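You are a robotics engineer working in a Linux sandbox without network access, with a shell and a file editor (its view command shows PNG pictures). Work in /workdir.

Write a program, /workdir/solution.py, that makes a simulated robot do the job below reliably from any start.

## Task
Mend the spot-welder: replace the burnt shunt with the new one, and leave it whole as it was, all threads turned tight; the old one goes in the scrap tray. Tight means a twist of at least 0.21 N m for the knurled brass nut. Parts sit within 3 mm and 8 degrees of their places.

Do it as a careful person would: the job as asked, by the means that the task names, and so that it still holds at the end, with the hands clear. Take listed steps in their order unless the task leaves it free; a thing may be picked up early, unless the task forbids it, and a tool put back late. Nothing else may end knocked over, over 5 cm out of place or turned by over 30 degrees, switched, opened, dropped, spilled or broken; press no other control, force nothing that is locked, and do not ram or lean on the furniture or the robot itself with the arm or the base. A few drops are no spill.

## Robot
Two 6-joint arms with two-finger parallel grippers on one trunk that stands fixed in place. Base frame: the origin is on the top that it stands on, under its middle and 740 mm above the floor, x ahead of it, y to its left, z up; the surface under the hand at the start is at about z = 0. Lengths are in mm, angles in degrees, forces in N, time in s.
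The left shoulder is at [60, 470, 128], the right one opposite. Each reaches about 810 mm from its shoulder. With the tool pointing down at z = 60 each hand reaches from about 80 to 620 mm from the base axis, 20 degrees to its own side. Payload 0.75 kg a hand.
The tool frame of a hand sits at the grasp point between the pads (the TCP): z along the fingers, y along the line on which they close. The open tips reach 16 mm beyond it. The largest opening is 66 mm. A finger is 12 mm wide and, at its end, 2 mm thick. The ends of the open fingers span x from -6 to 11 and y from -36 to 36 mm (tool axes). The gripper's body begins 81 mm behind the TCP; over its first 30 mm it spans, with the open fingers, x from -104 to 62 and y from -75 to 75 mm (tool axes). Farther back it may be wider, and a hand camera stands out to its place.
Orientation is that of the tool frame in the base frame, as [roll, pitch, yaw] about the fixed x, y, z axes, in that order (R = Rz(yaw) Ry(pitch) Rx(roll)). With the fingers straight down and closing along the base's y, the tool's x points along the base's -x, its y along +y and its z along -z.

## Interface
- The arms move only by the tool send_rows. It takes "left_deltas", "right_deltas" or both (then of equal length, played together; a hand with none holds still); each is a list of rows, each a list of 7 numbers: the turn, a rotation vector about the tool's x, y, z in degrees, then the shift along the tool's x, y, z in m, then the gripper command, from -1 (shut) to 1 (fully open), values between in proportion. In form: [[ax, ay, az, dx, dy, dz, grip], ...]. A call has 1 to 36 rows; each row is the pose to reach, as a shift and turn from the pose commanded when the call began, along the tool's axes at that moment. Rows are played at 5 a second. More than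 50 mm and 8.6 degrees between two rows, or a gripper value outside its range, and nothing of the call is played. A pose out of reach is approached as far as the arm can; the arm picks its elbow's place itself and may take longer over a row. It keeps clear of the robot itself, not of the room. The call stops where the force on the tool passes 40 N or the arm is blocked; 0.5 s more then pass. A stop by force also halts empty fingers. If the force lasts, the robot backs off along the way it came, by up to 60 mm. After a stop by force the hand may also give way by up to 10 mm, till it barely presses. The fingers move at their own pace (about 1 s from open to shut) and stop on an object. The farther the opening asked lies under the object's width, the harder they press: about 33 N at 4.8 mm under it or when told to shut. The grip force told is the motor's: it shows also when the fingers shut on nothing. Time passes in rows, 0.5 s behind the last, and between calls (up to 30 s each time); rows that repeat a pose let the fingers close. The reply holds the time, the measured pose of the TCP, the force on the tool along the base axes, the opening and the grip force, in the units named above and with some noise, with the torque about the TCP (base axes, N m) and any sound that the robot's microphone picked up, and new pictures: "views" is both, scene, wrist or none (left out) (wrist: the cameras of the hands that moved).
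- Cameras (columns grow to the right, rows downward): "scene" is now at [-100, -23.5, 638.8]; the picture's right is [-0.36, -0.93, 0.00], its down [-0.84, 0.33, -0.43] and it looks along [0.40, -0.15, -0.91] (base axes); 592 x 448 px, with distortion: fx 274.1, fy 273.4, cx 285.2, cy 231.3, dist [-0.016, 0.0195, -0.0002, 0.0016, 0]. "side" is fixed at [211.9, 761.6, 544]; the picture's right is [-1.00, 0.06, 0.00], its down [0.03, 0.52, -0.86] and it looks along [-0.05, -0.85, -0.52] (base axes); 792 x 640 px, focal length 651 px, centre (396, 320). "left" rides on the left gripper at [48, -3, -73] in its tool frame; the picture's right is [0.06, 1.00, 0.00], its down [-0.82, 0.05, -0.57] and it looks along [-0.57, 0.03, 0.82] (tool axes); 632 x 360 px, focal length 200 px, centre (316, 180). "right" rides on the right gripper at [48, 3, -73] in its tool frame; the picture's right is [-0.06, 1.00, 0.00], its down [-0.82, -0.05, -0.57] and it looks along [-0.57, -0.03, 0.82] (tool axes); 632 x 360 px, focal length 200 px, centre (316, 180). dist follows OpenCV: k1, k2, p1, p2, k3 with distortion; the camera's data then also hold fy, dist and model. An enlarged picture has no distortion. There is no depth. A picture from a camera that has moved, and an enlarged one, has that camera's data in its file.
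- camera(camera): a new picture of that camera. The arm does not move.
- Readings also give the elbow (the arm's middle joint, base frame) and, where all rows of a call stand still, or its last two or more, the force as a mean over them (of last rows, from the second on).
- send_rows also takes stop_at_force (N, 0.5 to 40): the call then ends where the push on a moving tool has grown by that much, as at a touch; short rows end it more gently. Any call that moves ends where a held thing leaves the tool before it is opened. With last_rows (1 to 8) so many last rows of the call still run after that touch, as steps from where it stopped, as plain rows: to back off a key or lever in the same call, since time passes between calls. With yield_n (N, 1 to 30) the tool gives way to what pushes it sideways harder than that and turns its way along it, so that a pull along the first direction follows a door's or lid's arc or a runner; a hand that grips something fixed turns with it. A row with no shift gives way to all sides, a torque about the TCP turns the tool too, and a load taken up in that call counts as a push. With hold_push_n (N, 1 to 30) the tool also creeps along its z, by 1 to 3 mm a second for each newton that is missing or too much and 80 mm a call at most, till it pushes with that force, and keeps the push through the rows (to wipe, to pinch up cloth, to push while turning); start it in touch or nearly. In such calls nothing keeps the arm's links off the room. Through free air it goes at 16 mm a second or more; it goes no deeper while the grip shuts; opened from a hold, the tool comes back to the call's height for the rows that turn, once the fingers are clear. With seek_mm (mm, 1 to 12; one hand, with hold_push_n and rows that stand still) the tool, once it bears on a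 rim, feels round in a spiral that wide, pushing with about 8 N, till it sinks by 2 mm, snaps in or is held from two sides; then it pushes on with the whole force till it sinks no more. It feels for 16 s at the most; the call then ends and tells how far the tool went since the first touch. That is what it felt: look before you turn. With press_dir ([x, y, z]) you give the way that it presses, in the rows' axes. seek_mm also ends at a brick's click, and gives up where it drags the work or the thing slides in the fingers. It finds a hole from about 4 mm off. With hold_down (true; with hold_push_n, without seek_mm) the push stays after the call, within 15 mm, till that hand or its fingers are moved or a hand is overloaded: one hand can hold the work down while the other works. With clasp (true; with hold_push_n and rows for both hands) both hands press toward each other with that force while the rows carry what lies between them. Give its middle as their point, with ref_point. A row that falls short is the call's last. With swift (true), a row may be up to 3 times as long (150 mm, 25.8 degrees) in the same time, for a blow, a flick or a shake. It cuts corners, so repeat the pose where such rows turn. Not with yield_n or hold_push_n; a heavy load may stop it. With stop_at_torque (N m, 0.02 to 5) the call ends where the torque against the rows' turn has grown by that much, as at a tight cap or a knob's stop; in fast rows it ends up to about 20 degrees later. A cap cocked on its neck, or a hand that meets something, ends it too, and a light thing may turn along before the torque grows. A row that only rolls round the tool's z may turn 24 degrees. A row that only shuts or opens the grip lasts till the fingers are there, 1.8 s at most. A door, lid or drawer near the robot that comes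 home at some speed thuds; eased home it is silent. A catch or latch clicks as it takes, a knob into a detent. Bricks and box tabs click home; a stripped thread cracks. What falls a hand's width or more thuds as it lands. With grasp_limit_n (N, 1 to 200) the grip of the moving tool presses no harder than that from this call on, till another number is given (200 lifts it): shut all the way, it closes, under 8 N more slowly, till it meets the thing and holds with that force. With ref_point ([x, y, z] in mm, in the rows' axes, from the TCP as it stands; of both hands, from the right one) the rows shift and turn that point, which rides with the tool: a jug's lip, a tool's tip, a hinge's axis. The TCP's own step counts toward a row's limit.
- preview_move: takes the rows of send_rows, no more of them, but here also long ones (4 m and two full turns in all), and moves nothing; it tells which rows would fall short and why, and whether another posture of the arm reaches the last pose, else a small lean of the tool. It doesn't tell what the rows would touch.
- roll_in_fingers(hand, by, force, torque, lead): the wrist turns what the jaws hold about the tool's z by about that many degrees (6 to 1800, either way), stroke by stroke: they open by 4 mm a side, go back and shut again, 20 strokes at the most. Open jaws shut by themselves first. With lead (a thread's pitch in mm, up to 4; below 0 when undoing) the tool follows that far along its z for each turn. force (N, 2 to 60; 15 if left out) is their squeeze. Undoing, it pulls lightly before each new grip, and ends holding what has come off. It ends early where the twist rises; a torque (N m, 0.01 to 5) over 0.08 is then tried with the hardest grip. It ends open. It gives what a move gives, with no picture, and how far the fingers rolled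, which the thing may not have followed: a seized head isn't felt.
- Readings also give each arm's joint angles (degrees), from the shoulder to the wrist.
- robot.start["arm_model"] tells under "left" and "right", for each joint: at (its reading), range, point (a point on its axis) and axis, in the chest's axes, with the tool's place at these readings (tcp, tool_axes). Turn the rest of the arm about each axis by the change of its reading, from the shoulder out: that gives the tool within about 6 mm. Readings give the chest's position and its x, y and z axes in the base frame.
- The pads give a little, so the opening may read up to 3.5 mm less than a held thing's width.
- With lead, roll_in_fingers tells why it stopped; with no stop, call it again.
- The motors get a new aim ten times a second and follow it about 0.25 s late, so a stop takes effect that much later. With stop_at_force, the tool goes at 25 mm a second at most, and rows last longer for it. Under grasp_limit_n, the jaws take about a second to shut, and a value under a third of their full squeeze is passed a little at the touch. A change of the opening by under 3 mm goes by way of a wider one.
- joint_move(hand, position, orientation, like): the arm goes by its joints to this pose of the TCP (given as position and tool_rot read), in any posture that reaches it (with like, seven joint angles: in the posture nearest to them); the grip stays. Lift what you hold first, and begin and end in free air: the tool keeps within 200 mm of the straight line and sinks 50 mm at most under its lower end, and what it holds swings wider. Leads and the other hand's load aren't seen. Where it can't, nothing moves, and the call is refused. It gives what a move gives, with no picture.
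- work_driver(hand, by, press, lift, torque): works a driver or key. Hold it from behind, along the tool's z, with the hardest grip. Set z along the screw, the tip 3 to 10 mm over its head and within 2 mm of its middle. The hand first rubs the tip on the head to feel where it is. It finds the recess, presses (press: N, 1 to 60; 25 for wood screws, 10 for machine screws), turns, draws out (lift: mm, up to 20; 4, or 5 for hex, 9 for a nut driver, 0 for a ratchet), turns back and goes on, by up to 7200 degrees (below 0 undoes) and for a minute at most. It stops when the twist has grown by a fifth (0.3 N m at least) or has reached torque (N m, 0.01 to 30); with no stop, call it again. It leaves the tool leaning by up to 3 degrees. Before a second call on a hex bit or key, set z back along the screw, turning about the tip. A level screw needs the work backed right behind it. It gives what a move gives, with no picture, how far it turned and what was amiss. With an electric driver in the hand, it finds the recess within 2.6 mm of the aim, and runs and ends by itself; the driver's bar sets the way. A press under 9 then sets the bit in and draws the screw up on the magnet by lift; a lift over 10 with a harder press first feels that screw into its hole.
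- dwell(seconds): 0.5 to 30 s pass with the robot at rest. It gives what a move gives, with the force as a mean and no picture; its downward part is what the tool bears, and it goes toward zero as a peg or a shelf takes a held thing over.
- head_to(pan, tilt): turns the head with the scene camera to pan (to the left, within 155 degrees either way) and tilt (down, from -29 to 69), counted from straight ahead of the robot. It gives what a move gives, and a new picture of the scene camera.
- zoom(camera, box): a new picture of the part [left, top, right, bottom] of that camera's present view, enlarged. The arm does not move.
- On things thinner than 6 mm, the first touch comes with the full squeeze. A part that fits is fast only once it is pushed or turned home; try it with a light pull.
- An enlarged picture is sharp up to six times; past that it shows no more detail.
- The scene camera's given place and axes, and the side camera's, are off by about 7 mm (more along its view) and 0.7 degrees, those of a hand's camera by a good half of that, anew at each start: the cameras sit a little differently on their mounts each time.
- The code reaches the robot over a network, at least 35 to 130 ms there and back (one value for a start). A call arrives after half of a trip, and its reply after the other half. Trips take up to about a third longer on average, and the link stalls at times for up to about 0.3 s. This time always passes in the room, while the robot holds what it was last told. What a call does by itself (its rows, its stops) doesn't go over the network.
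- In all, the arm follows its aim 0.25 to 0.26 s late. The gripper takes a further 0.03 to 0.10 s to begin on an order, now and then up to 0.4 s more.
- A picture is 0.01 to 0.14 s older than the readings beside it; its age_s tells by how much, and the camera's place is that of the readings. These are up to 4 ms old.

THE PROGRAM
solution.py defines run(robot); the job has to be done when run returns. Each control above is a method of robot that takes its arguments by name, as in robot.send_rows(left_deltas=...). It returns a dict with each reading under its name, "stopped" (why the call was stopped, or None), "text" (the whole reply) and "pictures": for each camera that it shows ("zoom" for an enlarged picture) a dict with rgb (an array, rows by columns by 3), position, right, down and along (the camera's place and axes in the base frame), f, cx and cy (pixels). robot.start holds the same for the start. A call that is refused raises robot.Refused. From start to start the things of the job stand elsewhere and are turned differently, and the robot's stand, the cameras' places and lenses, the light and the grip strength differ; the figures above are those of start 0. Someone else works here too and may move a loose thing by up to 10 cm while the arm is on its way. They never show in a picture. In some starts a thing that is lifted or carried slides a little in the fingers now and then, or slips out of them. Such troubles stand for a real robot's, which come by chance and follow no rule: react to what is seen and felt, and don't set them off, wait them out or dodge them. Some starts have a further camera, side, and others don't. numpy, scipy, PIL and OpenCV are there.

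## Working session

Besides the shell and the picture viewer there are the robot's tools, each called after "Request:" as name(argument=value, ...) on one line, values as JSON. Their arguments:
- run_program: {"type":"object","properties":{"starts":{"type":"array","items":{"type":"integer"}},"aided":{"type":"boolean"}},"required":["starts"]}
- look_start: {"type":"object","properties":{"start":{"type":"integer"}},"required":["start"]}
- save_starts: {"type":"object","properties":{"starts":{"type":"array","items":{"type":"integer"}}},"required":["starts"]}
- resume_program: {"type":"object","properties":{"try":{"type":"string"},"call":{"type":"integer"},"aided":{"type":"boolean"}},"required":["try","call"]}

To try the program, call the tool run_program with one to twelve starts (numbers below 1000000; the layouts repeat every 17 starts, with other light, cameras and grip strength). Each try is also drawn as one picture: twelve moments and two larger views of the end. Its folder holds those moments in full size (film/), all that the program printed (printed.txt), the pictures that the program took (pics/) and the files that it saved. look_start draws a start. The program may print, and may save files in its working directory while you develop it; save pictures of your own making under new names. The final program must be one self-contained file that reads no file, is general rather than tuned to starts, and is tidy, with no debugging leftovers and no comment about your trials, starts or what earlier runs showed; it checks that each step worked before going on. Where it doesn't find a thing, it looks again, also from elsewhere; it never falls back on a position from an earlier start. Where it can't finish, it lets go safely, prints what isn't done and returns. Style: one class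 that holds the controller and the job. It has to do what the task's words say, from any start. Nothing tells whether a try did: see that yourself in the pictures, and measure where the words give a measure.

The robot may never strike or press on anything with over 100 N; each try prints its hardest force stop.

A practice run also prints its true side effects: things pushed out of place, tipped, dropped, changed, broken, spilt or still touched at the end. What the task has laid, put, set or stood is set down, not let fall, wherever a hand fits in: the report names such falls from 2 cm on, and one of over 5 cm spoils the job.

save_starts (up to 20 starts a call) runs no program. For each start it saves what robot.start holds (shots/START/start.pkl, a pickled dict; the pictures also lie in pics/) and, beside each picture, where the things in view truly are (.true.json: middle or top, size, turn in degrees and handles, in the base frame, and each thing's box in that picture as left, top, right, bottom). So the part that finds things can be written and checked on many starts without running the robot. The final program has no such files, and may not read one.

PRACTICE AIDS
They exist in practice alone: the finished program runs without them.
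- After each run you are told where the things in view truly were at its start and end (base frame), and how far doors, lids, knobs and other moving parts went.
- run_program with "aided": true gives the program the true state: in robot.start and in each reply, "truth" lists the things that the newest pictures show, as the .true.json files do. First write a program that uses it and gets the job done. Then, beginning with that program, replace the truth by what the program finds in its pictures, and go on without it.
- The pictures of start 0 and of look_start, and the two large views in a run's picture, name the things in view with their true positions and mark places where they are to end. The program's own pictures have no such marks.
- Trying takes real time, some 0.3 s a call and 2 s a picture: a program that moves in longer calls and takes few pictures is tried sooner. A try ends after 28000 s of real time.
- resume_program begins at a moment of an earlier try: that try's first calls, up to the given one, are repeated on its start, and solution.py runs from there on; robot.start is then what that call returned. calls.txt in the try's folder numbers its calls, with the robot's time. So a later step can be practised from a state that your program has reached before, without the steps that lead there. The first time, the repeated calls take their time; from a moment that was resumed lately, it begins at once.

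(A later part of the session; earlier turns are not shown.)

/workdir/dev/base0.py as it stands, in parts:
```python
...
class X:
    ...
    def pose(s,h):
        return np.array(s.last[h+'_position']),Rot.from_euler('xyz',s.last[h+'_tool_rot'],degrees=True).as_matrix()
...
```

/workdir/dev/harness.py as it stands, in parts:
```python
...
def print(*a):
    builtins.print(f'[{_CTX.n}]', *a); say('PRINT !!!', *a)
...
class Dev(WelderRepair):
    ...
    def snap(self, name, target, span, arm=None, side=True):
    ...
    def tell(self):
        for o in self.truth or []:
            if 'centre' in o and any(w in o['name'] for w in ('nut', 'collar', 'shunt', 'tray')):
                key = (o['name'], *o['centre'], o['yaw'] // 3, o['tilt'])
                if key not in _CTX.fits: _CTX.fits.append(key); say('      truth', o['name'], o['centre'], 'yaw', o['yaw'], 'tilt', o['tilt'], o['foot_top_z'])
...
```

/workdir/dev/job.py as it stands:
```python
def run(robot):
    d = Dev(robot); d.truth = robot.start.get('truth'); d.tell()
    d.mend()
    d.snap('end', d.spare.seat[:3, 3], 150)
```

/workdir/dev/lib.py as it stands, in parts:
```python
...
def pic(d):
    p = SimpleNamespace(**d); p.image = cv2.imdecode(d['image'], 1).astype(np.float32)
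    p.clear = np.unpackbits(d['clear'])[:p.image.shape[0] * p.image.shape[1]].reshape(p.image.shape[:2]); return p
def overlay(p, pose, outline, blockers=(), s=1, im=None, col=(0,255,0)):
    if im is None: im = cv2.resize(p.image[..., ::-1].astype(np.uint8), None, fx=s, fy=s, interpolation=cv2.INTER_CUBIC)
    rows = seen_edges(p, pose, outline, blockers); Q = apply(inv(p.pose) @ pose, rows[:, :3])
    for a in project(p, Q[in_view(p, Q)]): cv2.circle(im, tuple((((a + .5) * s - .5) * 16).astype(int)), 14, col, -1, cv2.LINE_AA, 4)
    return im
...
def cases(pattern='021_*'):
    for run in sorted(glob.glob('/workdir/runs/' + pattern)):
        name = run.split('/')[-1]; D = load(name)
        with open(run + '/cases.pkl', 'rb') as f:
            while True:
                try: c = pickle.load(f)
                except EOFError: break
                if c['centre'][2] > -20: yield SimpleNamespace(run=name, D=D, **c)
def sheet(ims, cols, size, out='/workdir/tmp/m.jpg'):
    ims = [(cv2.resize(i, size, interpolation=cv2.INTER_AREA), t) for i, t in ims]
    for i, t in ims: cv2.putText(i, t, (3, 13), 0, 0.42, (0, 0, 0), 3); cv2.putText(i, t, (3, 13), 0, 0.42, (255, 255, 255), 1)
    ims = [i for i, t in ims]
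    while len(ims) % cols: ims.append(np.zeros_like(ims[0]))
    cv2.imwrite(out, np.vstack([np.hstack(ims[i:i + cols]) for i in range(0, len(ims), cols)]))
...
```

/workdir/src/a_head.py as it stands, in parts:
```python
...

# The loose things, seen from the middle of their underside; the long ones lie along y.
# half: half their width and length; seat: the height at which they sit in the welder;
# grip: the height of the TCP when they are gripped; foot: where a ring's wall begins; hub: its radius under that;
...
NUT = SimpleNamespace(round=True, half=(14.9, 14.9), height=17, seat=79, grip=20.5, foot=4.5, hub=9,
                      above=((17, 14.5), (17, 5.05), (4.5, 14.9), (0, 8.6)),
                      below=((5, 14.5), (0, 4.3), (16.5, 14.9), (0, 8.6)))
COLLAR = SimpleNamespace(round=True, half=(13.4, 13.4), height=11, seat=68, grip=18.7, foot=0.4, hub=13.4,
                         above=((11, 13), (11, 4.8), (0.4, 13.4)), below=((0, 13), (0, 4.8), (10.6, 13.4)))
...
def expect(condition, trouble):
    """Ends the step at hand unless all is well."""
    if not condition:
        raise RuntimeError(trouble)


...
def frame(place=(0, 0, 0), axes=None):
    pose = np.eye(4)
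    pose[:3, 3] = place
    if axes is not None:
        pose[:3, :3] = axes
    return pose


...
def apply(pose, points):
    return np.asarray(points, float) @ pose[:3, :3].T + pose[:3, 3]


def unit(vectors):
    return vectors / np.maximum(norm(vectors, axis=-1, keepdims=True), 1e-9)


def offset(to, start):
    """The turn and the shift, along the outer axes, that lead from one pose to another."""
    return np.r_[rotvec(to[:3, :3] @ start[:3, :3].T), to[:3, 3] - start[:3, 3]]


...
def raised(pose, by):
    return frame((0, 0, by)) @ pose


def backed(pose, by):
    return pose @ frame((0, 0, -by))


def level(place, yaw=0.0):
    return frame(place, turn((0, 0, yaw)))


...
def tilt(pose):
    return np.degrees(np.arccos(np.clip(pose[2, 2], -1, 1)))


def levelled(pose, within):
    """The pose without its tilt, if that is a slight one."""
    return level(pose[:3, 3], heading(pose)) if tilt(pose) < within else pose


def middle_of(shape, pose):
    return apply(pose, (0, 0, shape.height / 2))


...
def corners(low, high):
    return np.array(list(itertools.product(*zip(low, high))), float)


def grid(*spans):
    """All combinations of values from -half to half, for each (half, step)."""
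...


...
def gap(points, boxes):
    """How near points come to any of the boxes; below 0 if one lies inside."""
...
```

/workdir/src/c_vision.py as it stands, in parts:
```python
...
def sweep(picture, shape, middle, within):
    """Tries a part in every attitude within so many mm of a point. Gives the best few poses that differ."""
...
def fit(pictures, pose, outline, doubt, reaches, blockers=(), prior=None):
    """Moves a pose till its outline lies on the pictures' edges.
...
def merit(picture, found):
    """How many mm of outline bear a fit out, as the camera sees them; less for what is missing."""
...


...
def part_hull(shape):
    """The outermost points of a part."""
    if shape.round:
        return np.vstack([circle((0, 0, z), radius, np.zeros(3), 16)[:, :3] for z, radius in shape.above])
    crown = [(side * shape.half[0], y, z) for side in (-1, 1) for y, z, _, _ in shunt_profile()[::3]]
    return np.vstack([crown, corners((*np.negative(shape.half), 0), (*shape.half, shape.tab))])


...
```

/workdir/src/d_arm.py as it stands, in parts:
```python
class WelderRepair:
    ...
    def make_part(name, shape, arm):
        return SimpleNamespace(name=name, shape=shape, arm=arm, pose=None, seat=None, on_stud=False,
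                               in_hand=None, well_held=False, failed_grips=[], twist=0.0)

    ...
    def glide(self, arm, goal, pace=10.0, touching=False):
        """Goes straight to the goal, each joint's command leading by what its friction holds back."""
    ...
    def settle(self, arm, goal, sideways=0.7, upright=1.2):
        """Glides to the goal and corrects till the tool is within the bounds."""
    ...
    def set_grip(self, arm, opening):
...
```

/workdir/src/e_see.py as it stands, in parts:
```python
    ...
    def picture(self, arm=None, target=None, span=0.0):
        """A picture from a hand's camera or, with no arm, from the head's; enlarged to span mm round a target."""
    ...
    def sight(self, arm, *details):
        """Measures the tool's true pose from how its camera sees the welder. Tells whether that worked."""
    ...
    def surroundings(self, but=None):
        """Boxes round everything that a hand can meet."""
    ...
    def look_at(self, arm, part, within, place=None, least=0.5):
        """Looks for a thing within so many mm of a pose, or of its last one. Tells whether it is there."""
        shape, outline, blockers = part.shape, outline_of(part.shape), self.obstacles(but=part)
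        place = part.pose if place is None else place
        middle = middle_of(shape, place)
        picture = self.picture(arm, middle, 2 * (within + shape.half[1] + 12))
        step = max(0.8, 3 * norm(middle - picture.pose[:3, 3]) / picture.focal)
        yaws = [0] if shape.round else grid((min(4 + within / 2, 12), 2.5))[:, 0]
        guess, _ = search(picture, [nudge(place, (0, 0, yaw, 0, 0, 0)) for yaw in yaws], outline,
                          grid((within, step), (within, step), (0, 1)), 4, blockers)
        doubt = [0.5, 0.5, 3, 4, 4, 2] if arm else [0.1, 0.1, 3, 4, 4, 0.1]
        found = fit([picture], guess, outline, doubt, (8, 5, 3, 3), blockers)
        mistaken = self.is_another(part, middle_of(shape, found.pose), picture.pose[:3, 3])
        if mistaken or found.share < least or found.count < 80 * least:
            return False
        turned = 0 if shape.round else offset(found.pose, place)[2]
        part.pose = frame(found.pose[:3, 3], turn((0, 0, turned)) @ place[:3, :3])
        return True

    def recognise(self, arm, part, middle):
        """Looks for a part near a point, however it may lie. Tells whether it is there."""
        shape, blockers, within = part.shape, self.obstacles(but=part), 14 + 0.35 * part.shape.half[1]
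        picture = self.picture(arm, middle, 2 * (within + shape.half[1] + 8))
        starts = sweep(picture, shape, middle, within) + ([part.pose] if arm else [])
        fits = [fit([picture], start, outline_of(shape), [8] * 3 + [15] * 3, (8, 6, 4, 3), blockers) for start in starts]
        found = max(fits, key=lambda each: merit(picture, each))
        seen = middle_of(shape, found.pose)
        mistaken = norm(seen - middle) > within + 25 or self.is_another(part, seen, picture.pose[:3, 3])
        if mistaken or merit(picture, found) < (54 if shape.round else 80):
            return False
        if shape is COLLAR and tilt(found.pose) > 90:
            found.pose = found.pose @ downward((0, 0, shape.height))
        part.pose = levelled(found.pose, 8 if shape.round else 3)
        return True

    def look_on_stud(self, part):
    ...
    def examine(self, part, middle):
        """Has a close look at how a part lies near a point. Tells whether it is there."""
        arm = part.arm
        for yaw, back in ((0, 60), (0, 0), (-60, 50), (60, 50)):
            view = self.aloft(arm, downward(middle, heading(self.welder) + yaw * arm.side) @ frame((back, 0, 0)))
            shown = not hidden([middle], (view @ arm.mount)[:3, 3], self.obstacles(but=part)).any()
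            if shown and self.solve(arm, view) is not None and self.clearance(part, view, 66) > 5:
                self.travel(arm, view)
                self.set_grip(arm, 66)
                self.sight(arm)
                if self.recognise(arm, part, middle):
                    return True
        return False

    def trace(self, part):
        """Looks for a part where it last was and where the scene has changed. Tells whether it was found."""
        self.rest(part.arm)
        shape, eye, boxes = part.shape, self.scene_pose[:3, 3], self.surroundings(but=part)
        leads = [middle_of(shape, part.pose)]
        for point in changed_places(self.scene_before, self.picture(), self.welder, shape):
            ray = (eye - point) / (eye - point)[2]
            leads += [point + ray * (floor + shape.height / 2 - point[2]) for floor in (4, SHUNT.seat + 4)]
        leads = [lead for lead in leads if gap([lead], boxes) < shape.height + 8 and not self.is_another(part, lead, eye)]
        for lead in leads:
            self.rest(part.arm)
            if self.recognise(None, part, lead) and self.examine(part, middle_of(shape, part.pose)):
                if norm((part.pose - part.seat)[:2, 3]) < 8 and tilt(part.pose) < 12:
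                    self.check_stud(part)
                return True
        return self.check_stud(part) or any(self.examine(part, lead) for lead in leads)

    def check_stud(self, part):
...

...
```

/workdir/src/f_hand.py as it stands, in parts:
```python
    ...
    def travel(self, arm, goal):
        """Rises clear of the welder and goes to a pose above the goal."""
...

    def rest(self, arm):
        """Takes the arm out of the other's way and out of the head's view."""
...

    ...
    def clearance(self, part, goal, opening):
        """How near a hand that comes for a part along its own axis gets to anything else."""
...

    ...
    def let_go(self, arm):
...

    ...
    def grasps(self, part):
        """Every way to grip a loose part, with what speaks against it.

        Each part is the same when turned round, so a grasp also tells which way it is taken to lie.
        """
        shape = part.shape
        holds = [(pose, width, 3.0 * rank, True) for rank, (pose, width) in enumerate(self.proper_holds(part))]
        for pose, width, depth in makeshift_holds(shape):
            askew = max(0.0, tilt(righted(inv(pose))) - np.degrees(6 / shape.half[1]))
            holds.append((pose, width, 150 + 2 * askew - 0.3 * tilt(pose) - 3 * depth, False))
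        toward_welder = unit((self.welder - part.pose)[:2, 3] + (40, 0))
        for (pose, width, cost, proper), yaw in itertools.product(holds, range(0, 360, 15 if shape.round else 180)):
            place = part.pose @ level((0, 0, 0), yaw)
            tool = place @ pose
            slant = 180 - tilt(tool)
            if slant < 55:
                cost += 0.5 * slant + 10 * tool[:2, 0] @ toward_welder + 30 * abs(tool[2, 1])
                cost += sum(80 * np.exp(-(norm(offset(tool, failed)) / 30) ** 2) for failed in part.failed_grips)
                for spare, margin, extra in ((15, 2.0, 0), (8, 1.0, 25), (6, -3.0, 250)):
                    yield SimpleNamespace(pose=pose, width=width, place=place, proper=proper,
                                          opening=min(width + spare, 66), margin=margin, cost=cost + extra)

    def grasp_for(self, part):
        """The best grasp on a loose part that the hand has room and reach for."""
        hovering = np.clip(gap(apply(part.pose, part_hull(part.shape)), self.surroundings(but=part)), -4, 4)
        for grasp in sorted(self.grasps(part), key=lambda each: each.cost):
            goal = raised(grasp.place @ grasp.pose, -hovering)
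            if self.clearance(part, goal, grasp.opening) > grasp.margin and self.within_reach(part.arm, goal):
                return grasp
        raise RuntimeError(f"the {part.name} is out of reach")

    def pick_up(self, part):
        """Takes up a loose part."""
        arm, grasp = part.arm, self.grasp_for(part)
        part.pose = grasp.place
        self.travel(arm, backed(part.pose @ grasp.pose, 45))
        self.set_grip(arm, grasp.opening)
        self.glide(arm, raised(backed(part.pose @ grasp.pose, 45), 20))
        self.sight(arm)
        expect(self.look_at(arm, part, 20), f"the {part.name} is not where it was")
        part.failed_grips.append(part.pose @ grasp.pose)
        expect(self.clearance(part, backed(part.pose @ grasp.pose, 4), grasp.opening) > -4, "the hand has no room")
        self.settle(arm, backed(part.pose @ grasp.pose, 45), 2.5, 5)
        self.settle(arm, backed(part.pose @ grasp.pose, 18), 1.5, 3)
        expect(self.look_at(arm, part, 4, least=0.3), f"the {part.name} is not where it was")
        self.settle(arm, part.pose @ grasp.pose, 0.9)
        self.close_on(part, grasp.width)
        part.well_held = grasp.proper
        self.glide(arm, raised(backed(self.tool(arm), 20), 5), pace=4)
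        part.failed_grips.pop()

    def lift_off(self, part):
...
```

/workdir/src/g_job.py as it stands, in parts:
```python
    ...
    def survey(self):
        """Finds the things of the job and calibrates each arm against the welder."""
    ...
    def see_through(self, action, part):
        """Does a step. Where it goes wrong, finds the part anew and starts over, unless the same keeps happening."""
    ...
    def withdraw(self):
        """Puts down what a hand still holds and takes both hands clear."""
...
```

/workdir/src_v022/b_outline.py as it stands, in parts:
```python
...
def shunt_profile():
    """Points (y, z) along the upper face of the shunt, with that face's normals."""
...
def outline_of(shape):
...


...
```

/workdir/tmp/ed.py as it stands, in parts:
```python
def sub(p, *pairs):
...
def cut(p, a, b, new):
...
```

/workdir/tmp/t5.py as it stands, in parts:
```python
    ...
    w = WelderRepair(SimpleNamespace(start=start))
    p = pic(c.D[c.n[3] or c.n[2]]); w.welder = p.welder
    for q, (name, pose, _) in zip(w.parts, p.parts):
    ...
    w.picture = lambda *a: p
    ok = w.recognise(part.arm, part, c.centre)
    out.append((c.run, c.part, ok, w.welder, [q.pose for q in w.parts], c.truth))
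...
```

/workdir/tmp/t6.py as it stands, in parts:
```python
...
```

```bash
cd /workdir && cat > tmp/t8.py <<'E'
exec(open('/workdir/dev/lib.py').read())
ims = []
for c in cases():
    if (c.run[-3:], c.part) not in [('131', 'right nut'), ('129', 'right collar'), ('128', 'left collar')]: continue
    shape = NUT if 'nut' in c.part else COLLAR
    p = pic(c.D[c.n[3]])
    fits = [fit([p], s, outline_of(shape), [8] * 3 + [15] * 3, (8, 6, 4, 3)) for s in sweep(p, shape, c.centre, 18)]
    f = max(fits, key=lambda e: merit(p, e))
    print([(int(merit(p, e)), int(tilt(e.pose))) for e in fits], p.centre, p.focal, (p.pose[:3, 3] - c.centre).round(), (middle_of(shape, f.pose) - c.centre).round(1))
    g = fit([p], level(c.centre - (0, 0, shape.height / 2)), outline_of(shape), [0.1, 0.1, 8] + [15] * 3, (14, 10, 8, 6, 4, 3)); print(merit(p, g))
    ims += [(overlay(p, f.pose, outline_of(shape)), 'free'), (overlay(p, g.pose, outline_of(shape)), 'flat')]
sheet(ims, 2, (632, 360))
E
python3 tmp/t8.py
```

```text
[(88, 168), (87, 168), (93, 11), (87, 11), (88, 168), (91, 11), (84, 168), (90, 11), (66, 0), (91, 12), (92, 11), (85, 168)] [353.5 608.1] 975.7 [-46.   3. 223.] [-0.9 -0.3  0.2]
64.32801947740748
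[(82, 12), (78, 168), (77, 12), (78, 167), (73, 167), (80, 11), (74, 11), (87, 24), (73, 168), (88, 23), (63, 0), (84, 155)] [297.2 614.1] 1001.2 [-48.  -1. 228.] [ 0.2 -0.7  2.3]
63.47470735429718
[(121, 12), (119, 12), (119, 12), (126, 23), (116, 1), (115, 0), (119, 12), (84, 166), (73, 165), (83, 166), (119, 12), (81, 166)] [304.  575.2] 959.1 [-52.  -0. 224.] [0.5 0.  1.7]
115.8780246070848
```

View /workdir/tmp/m.jpg

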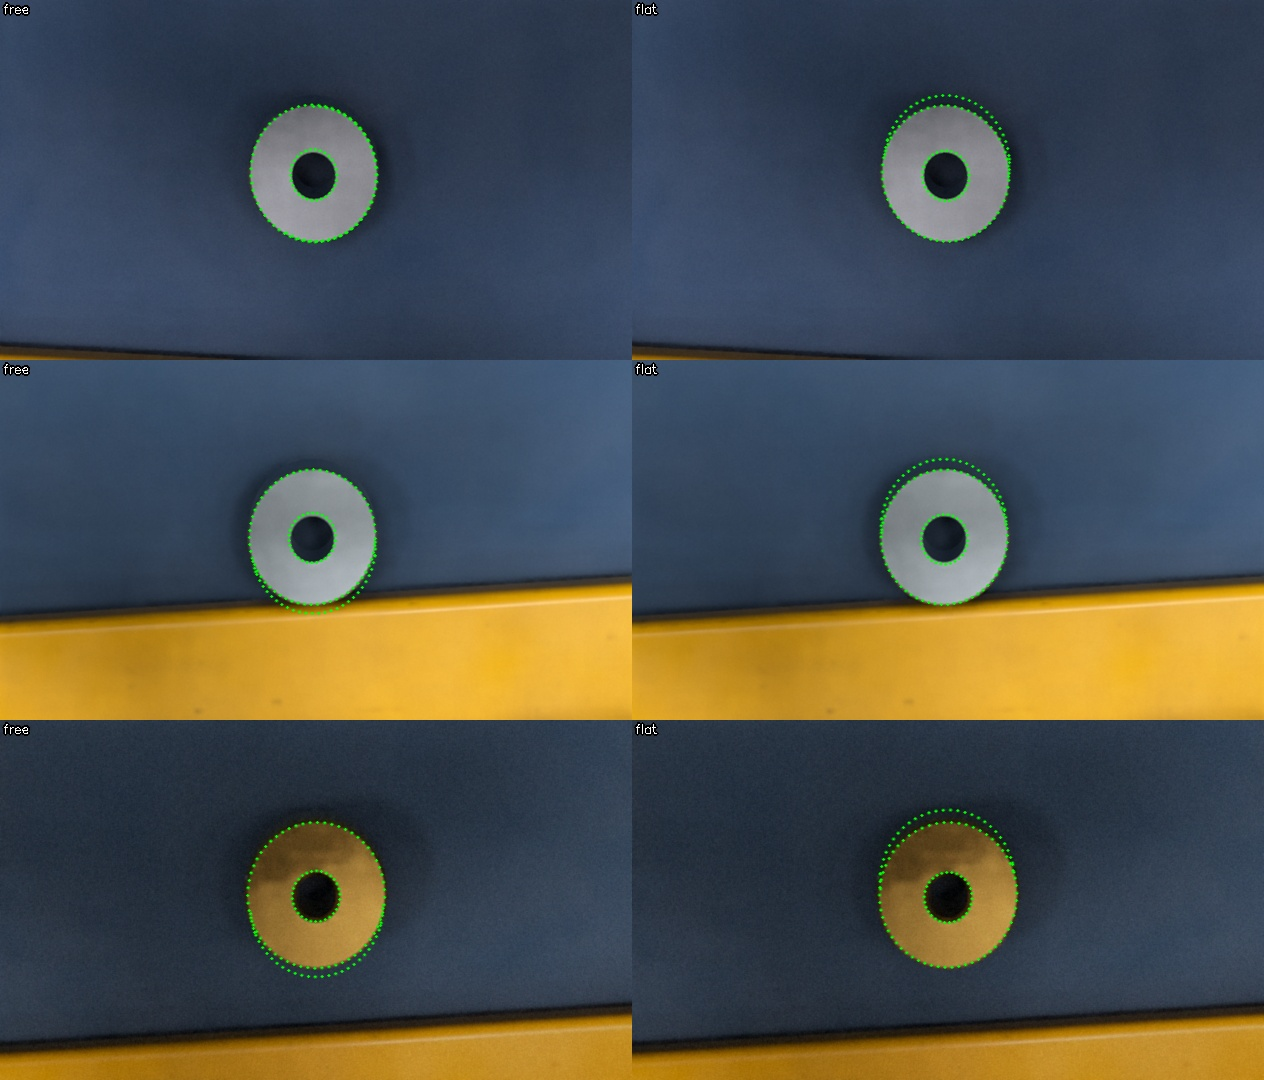

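```bash
cd /workdir && cat > tmp/a.py <<'E'
exec(open('/workdir/tmp/ed.py').read())
sub('src/c_vision.py', '''    crown = [(side * shape.half[0], y, z) for side in (-1, 1) for y, z, _, _ in shunt_profile()[::3]]
    return np.vstack([crown, corners((*np.negative(shape.half), 0), (*shape.half, shape.tab))])
''', '''    faces = [(side * shape.half[0], *(row[:2] - depth * row[2:]))
             for side in (-1, 0, 1) for depth in (0, shape.tab) for row in shunt_profile()[::3]]
    return np.vstack([faces, corners((*np.negative(shape.half), 0), (*shape.half, shape.tab))])
''', '"""The outermost points of a part."""', '"""Points on the outside of a part."""')
sub('src/e_see.py',
'''    def recognise(self, arm, part, middle):''', '''    def recognise(self, arm, part, middle, least=1.0):''',
'''merit(picture, found) < (54 if shape.round else 80):''', '''merit(picture, found) < least * (53 if shape.round else 80):''',
'''        part.pose = levelled(found.pose, 8 if shape.round else 3)
        return True
''', '''        part.pose = levelled(found.pose, 25 if arm and shape.round else 4)
        self.ground(part, unit(picture.pose[:3, 3] - seen))
        return True

    def ground(self, part, way):
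        """Shifts a part's pose along a line on which it is in doubt, till it bears on something."""
        hull, boxes = apply(part.pose, part_hull(part.shape)), self.surroundings(but=part)
        shift = min(grid((15, 0.5))[:, 0], key=lambda each: gap(hull + each * way, boxes) ** 2 + (each / 6) ** 2)
        part.pose = frame(shift * way) @ part.pose
''',
'''        for lead in leads:
            self.rest(part.arm)
            if self.recognise(None, part, lead) and self.examine(part, middle_of(shape, part.pose)):
                if norm((part.pose - part.seat)[:2, 3]) < 8 and tilt(part.pose) < 12:
                    self.check_stud(part)
                return True
        return self.check_stud(part) or any(self.examine(part, lead) for lead in leads)
''', '''        seen = any(self.recognise(None, part, lead, least) for least in (1.8, 1.0) for lead in leads)
        if not seen or (norm((part.pose - part.seat)[:2, 3]) < 8 and tilt(part.pose) < 15):
            seen = self.check_stud(part) or seen
        return seen or any(self.examine(part, lead) for lead in leads)
''',
'''                if self.recognise(arm, part, middle):
                    return True
        return False
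''', '''                return self.recognise(arm, part, middle)
        return False
''',
'''        starts = sweep(picture, shape, middle, within) + ([part.pose] if arm else [])
        fits = [fit([picture], start, outline_of(shape), [8] * 3 + [15] * 3, (8, 6, 4, 3), blockers) for start in starts]
''', '''        fits = [fit([picture], start, outline_of(shape), [8] * 3 + [15] * 3, (8, 6, 4, 3), blockers)
                for start in sweep(picture, shape, middle, within)]
''')
sub('src/f_hand.py',
'''        hovering = np.clip(gap(apply(part.pose, part_hull(part.shape)), self.surroundings(but=part)), -4, 4)
''', '''        self.ground(part, np.array([0, 0, 1]))
''',
'''            goal = raised(grasp.place @ grasp.pose, -hovering)
''', '''            goal = grasp.place @ grasp.pose
''')
sub('tmp/t5.py', 'c.n[3] or c.n[2]', 'c.n[2]', 'w.recognise(part.arm, part, c.centre)', 'w.recognise(None, part, c.centre + 10 * unit(c.centre - p.pose[:3, 3])); print(c.run[-3:], c.part, (middle_of(part.shape, part.pose) - c.centre).round(), "False" * int(norm(middle_of(part.shape, part.pose) - c.centre) > 3))')
E
python3 tmp/a.py && (python3 tmp/t5.py ring | grep False &  python3 tmp/t5.py shunt | grep False; wait); python3 tmp/t6.py | grep -v " P .* slant 0 "
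```

```text
121 left nut [ 1. -0. -7.] False
123 right nut [-3.  1.  5.] False
123 left collar [ 2.  2. -3.] False
125 left nut False
125 right nut [-3.  2.  6.] False
125 left collar False
127 right nut False
127 left collar [  3.   8. -13.] False
120 new shunt [ 35. -28.  15.] False
121 burnt shunt [-1.  1.  3.] False
122 new shunt [-2. -0.  5.] False
123 burnt shunt [-1.  0.  3.] False
125 burnt shunt [-5. -1.  6.] False
128 burnt shunt [-6.  2. 11.] False
128 new shunt [-4. -0.  5.] False
129 burnt shunt [-6.  2.  9.] False
130 new shunt False
120 right nut    [-38 -88  19] tilt 0 m 29.8 44.8 cost 77 slant 8 left 0 [ 64   9 119  -4  45  26] 0.5s
120 left collar  [-30  79  15] tilt 0 m 26.8 41.8 cost 104 slant 22 left 0 [ 78  30  88 -26  62  96] 2.0s
121 left nut     [-201   91    2] tilt 180 the left nut is out of reach 8.5s
122 left collar  [-36  81  15] tilt 0 m 26.8 41.8 cost 104 slant 22 left 0 [ 77  29  91 -26  59  93] 2.0s
123 left nut     [-65  98  13] tilt 158 m 29.8 44.8 cost 315 slant 5 left 112 [ 82   7 124   2  44  90] 1.9s
123 right nut    [  55 -270   14] tilt 179 m 29.8 44.8 cost 348 slant 1 left 134 [ 56   1 132   1  47 -24] 4.0s
123 right collar [ -68 -102    5] tilt 0 m 26.8 32.8 cost 333 slant 8 left 0 [ 81  19 107   9  53  96] 6.3s
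123 left collar  [-97  64   8] tilt 16 m 26.8 34.8 cost 145 slant 20 left 0 [  98    9  125  -28   38 -148] 5.0s
124 left nut     [-149   77    9] tilt 179 m 29.8 44.8 cost 304 slant 46 left 98 [  78    2  151  129   24 -150] 1.7s
124 right nut    [-107 -112    8] tilt 0 m 29.8 44.8 cost 79 slant 8 left 0 [ 79  20 104   9  57  75] 0.6s
126 left nut     [-13  96  76] tilt 170 m 29.8 44.8 cost 316 slant 23 left 119 [ 68  33  73 -12  94 -15] 2.3s
126 left collar  [-196   47    5] tilt 0 m 26.8 34.8 cost 132 slant 30 left 0 [73 28 98 33 64 62] 4.7s
127 left collar  [-183  312    0] tilt 89 the left collar is out of reach 13.2s
128 left nut     [-13  97  71] tilt 179 m 29.8 44.8 cost 319 slant 23 left 112 [64 35 70 -2 99 -8] 2.7s
128 right collar [  5 -46  81] tilt 89 m 26.8 41.8 cost 95 slant 29 left 23 [ 63  10 110   3  31 -10] 0.2s
129 left nut     [-99  43  15] tilt 93 m 29.8 44.8 cost 125 slant 20 left 29 [82 39 74 -9 85 -2] 0.4s
129 left collar  [-2 94 70] tilt 14 m 26.8 41.8 cost 84 slant 8 left 0 [ 64  25  84  -1  80 -20] 0.5s
130 left nut     [ 3 95 76] tilt 157 m 29.8 44.8 cost 318 slant 4 left 120 [ 67   8 108  -5  63 -13] 2.0s
130 right collar [  15 -121   23] tilt 89 m 26.8 41.8 cost 111 slant 31 left 23 [ 75  12 121 -42  30  54] 0.3s
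120 new shunt    [170  98  84] tilt 53 the new shunt is out of reach 1.2s
121 burnt shunt  [  58 -119   94] tilt 0 P 30 45 cost 1 slant 20 left 0 [ 57  14  94 -17  83 -53] 0.1s
121 new shunt    [ 23 343  15] tilt 90 m 50 65 cost 101 slant 52 left 0 [  24   -1  162  135   38 -164] 0.1s
122 burnt shunt  [  37 -113   88] tilt 0 P 30 45 cost 1 slant 20 left 0 [ 58  18  90 -15  85 -48] 0.1s
122 new shunt    [112 330  31] tilt 4 P 50 65 cost 3 slant 16 left 0 [ 27   8 121  11  37 -47] 0.1s
123 burnt shunt  [  63 -135   93] tilt 0 P 30 45 cost 1 slant 20 left 0 [ 73  21  84 -14  90 -41] 0.1s
124 burnt shunt  [ 79 -87  84] tilt 68 m 50 65 cost 110 slant 33 left 0 [  51   43   57   26  102 -160] 0.1s
125 burnt shunt  [34  1 88] tilt 54 P 30 38 cost 74 slant 52 left 0 [ 52  50  49  50  96 -20] 0.1s
127 burnt shunt  [  6 -25  89] tilt 0 P 30 45 cost 10 slant 20 left 0 [ 63  36  59  15  70 -47] 0.1s
128 burnt shunt  [33  7 93] tilt 43 P 30 45 cost 43 slant 46 left 0 [ 46  49  47  44  98 145] 0.1s
128 new shunt    [ -6   6 109] tilt 12 P 50 65 cost 2 slant 12 left 0 [66 24 79  1 65 66] 0.1s
129 burnt shunt  [  40 -153   78] tilt 24 P 30 45 cost 0 slant 4 left 0 [ 56   8 103  -4  66 -91] 0.1s
131 burnt shunt  [ 40 -78  88] tilt 0 P 30 45 cost 2 slant 20 left 0 [ 64  31  68 -16  93 -51] 0.1s
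131 new shunt    [-33 404  25] tilt 0 P 50 65 cost 30 slant 24 left 0 [ 35  -3 139 -14  65 155] 0.1s
```

```bash
cd /workdir && cat > tmp/a.py <<'E'
exec(open('/workdir/tmp/ed.py').read())
cut('src/a_head.py', 'STAND = ', '\n# The loose things', '''STAND = (((-900, -900, -90), (900, 900, 0)), ((-46, -20, 0), (46, 20, 50)), ((-20, -46, 0), (20, 46, 50)),
         ((-36, -36, 0), (36, 36, 110)), ((-150, -26, 0), (26, 26, 700)),
         ((0, 410, 0), (120, 530, 130)), ((0, -530, 0), (120, -410, 130)))
''')
sub('src/e_see.py',
'''                          grid((within, step), (within, step), (0, 1)), 4, blockers)
        doubt = [0.5, 0.5, 3, 4, 4, 2] if arm''', '''                          grid((within, step), (within, step), (0.6 * within if arm else 0, 6)), 4, blockers)
        doubt = [1, 1, 3, 4, 4, 4] if arm''',
'''min(grid((15, 0.5))[:, 0], key=lambda each: gap(hull + each * way, boxes) ** 2 + (each / 6) ** 2)''',
'''min(grid((25, 0.5))[:, 0], key=lambda each: gap(hull + each * way, boxes) ** 2 + (each / 8) ** 2)''')
cut('src/f_hand.py', '    def pick_up(', '''        self.settle(arm, backed(part.pose @ grasp.pose, 45), 2.5, 5)''', '''    def approach(self, part):
        """Brings the open hand near a loose part and measures where it lies. Gives the grasp."""
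        arm = part.arm
        for _ in range(3):
            grasp = self.grasp_for(part)
            part.pose, near = grasp.place, backed(grasp.place @ grasp.pose, 45)
            self.travel(arm, near)
            self.set_grip(arm, grasp.opening)
            self.glide(arm, raised(near, 20))
            sighted = self.sight(arm)
            part.tried.append(part.pose @ grasp.pose)
            expect(self.look_at(arm, part, 20), f"the {part.name} is not where it was")
            if not sighted or self.clearance(part, part.pose @ grasp.pose, grasp.opening) > grasp.margin - 3:
                break
        return grasp

    def pick_up(self, part):
        """Takes up a loose part."""
        arm, grasp = part.arm, self.approach(part)
''')
sub('src/f_hand.py', '        part.failed_grips.pop()\n', '        part.tried.clear()\n',
    'norm(offset(tool, failed)) / 30) ** 2) for failed in part.failed_grips)', 'norm(offset(tool, failed)) / 30) ** 2) for failed in part.tried)')
sub('src/d_arm.py', 'failed_grips=[]', 'tried=[]')
E
python3 tmp/a.py; cat > dev/exp22.py <<'E'
class Trial(Dropper):
    def go(self):
        rng = np.random.default_rng(int(abs(self.state['left_position'][0] * 1000 + self.state['right_position'][1] * 10)))
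        self.survey()
        for part in self.nuts + self.collars[::-1] + [self.burnt, self.spare]:
            arm = part.arm
            if part is not self.spare and any(q.on_stud and q.shape.seat > part.shape.seat and (part is self.burnt or q.arm is arm) for q in self.parts): continue
            self.fuse = rng.uniform(0, 50) if rng.random() < 0.5 and part is not self.spare else rng.uniform(30, 200 if part is not self.spare else 450)
            try:
                self.see_through(self.put_on if part is self.spare else self.scrap if part is self.burnt else self.lay_aside, part)
            except (RuntimeError, self.robot.Refused) as e:
                print('FAILED', part.name, e)
                if arm.load: self.let_go(arm)
                if part is self.burnt: break
        self.withdraw()
        self.snap('end', self.spare.seat[:3, 3], 450)
_pr = print
def print(*a):
    (say if 'slipped' in str(a) else _pr)(*a)
def run(robot):
    d = Trial(robot); d.truth = robot.start.get('truth'); d.tell(); d.go()
E
dev/mk.sh exp22
```

```text
(no output)
```

Request:
run_program(starts=[123,124,128,129], aided=true)

```text
start 123: the program ran to its end; ended at 1098 s after 578 calls; force stops 0; side effects: none; picture: runs/023_start123/film.png
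truly, at the start (base frame, mm): new shunt middle [318.0, 439.0, 26.0], turned 50.0 degrees; pressure collar middle [163.0, 105.0, 74.0], turned -90.0 degrees; pressure collar middle [163.0, -25.0, 74.0], turned -90.0 degrees; knurled brass nut middle [163.0, 105.0, 88.0], turned -90.0 degrees; knurled brass nut middle [163.0, -25.0, 88.0], turned -90.0 degrees; burnt shunt middle [163.0, 40.0, 88.0], turned -90.0 degrees; scrap tray top [203.0, -315.0, 4.0], turned -90.0 degrees; mug middle [488.0, -430.0, 48.0], turned 50.0 degrees; leaflet middle [470.0, -4.0, 133.0], turned -83.0 degrees; scrap tray middle [203.0, -315.0, 15.0], turned -90.0 degrees; dust mask middle [488.0, 510.0, 32.0], turned -70.0 degrees
truly, at the end (base frame, mm): new shunt middle [318.0, 439.0, 26.0], turned 50.0 degrees; pressure collar middle [49.0, 267.0, 6.0], turned -145.0 degrees; pressure collar middle [-30.0, -160.0, 6.0], turned -90.0 degrees; knurled brass nut middle [49.0, 188.0, 9.0], turned -110.0 degrees; knurled brass nut middle [47.0, -151.0, 9.0], turned -106.0 degrees; burnt shunt middle [60.0, 40.0, 15.0], turned -55.0 degrees; scrap tray top [203.0, -317.0, 4.0], turned -90.0 degrees; mug middle [488.0, -430.0, 48.0], turned 50.0 degrees; dust mask middle [488.0, 510.0, 32.0], turned -70.0 degrees; scrap tray middle [203.0, -317.0, 15.0], turned -90.0 degrees
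[459] Starting the step over, as the burnt shunt is not where it was.
[482] Starting the step over, as the burnt shunt is not where it was.
[494] Starting the step over, as the right hand cannot reach its goal.
[508] Starting the step over, as the burnt shunt is not where it was.
[519] Starting the step over, as the right hand cannot reach its goal.
[533] Starting the step over, as the burnt shunt is not where it was.
[559] Starting the step over, as the fingers missed the burnt shunt.
[574] FAILED burnt shunt the burnt shunt is not where it was

start 124: the program ran to its end; ended at 1170 s after 702 calls; force stops 1, the hardest at 40 N; side effects: none; picture: runs/023_start124/film.png
truly, at the start (base frame, mm): new shunt middle [279.0, 409.0, 26.0], turned -159.0 degrees; pressure collar middle [213.0, 105.0, 74.0], turned -90.0 degrees; pressure collar middle [213.0, -25.0, 74.0], turned -90.0 degrees; knurled brass nut middle [213.0, 105.0, 88.0], turned -90.0 degrees; knurled brass nut middle [213.0, -25.0, 88.0], turned -90.0 degrees; burnt shunt middle [213.0, 40.0, 88.0], turned -90.0 degrees; scrap tray top [253.0, -315.0, 4.0], turned -90.0 degrees; leaflet middle [521.0, 115.0, 133.0], turned -101.0 degrees; scrap tray middle [253.0, -315.0, 15.0], turned -90.0 degrees; dust mask middle [538.0, 510.0, 32.0], turned -70.0 degrees; mug middle [538.0, -430.0, 48.0], turned 50.0 degrees
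truly, at the end (base frame, mm): new shunt middle [213.0, 39.0, 88.0], turned -90.0 degrees; pressure collar middle [29.0, 194.0, 6.0], turned -69.0 degrees; pressure collar middle [97.0, -137.0, 6.0], turned -86.0 degrees; knurled brass nut middle [-6.0, 261.0, 9.0], turned -142.0 degrees; knurled brass nut middle [87.0, -305.0, 9.0], turned 35.0 degrees; burnt shunt middle [253.0, -314.0, 30.0], turned 180.0 degrees; scrap tray top [253.0, -315.0, 4.0], turned -90.0 degrees; scrap tray middle [253.0, -315.0, 15.0], turned -90.0 degrees; mug middle [538.0, -430.0, 48.0], turned 50.0 degrees; dust mask middle [538.0, 510.0, 32.0], turned -70.0 degrees
[450] Starting the step over, as the left collar is not where it was.
[487] Starting the step over, as the left hand does not come to its goal.
[490] Starting the step over, as the left hand met something.

start 128: the program ran to its end; ended at 1194 s after 650 calls; force stops 1, the hardest at 40 N; side effects: none; picture: runs/023_start128/film.png
truly, at the start (base frame, mm): new shunt middle [101.0, 249.0, 26.0], turned -121.0 degrees; pressure collar middle [263.0, 55.0, 74.0], turned -90.0 degrees; pressure collar middle [263.0, -75.0, 74.0], turned -90.0 degrees; knurled brass nut middle [263.0, 55.0, 88.0], turned -90.0 degrees; knurled brass nut middle [263.0, -75.0, 88.0], turned -90.0 degrees; burnt shunt middle [263.0, -10.0, 88.0], turned -90.0 degrees; scrap tray top [303.0, -365.0, 4.0], turned -90.0 degrees; leaflet middle [570.0, -118.0, 133.0], turned -88.0 degrees; scrap tray middle [303.0, -365.0, 15.0], turned -90.0 degrees
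truly, at the end (base frame, mm): 
[119] Starting the step over, as the left nut is not where it was.
[139] Starting the step over, as the left nut is not where it was.
[159] Starting the step over, as the left nut is not where it was.
[179] Starting the step over, as the left nut is not where it was.
[200] FAILED left nut the left nut is not where it was
[286] Starting the step over, as the right nut is not where it was.
[307] Starting the step over, as the right nut is not where it was.
[328] Starting the step over, as the right nut is not where it was.
[553] Starting the step over, as the burnt shunt is not where it was.
[568] Starting the step over, as the burnt shunt is not where it was.
[582] Starting the step over, as the burnt shunt is not where it was.
[594] Starting the step over, as the right hand cannot reach its goal.
[608] Starting the step over, as the burnt shunt is not where it was.
[631] Starting the step over, as the right hand met something.
[646] FAILED burnt shunt the burnt shunt is not where it was

start 129: the program ran to its end; ended at 1310 s after 683 calls; force stops 1, the hardest at 48 N; side effects: none; picture: runs/023_start129/film.png
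truly, at the start (base frame, mm): new shunt middle [379.0, 303.0, 26.0], turned 26.0 degrees; pressure collar middle [263.0, 55.0, 74.0], turned -90.0 degrees; pressure collar middle [263.0, -75.0, 74.0], turned -90.0 degrees; knurled brass nut middle [263.0, 55.0, 88.0], turned -90.0 degrees; knurled brass nut middle [263.0, -75.0, 88.0], turned -90.0 degrees; burnt shunt middle [263.0, -10.0, 88.0], turned -90.0 degrees; scrap tray top [303.0, -365.0, 4.0], turned -90.0 degrees; leaflet middle [552.0, -14.0, 133.0], turned -85.0 degrees; scrap tray middle [303.0, -365.0, 15.0], turned -90.0 degrees
truly, at the end (base frame, mm): 
[153] Starting the step over, as the left hand met something.
[501] Starting the step over, as the burnt shunt is not where it was.
[573] Starting the step over, as the new shunt is not where it was.
[585] Starting the step over, as the new shunt is not where it was.
[598] Starting the step over, as the new shunt is not where it was.
[607] Starting the step over, as the left hand cannot reach its goal.
[616] Starting the step over, as the left hand cannot reach its goal.
[637] Starting the step over, as the fingers missed the new shunt.
[650] Starting the step over, as the new shunt is not where it was.
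[662] FAILED new shunt the new shunt is not where it was
```

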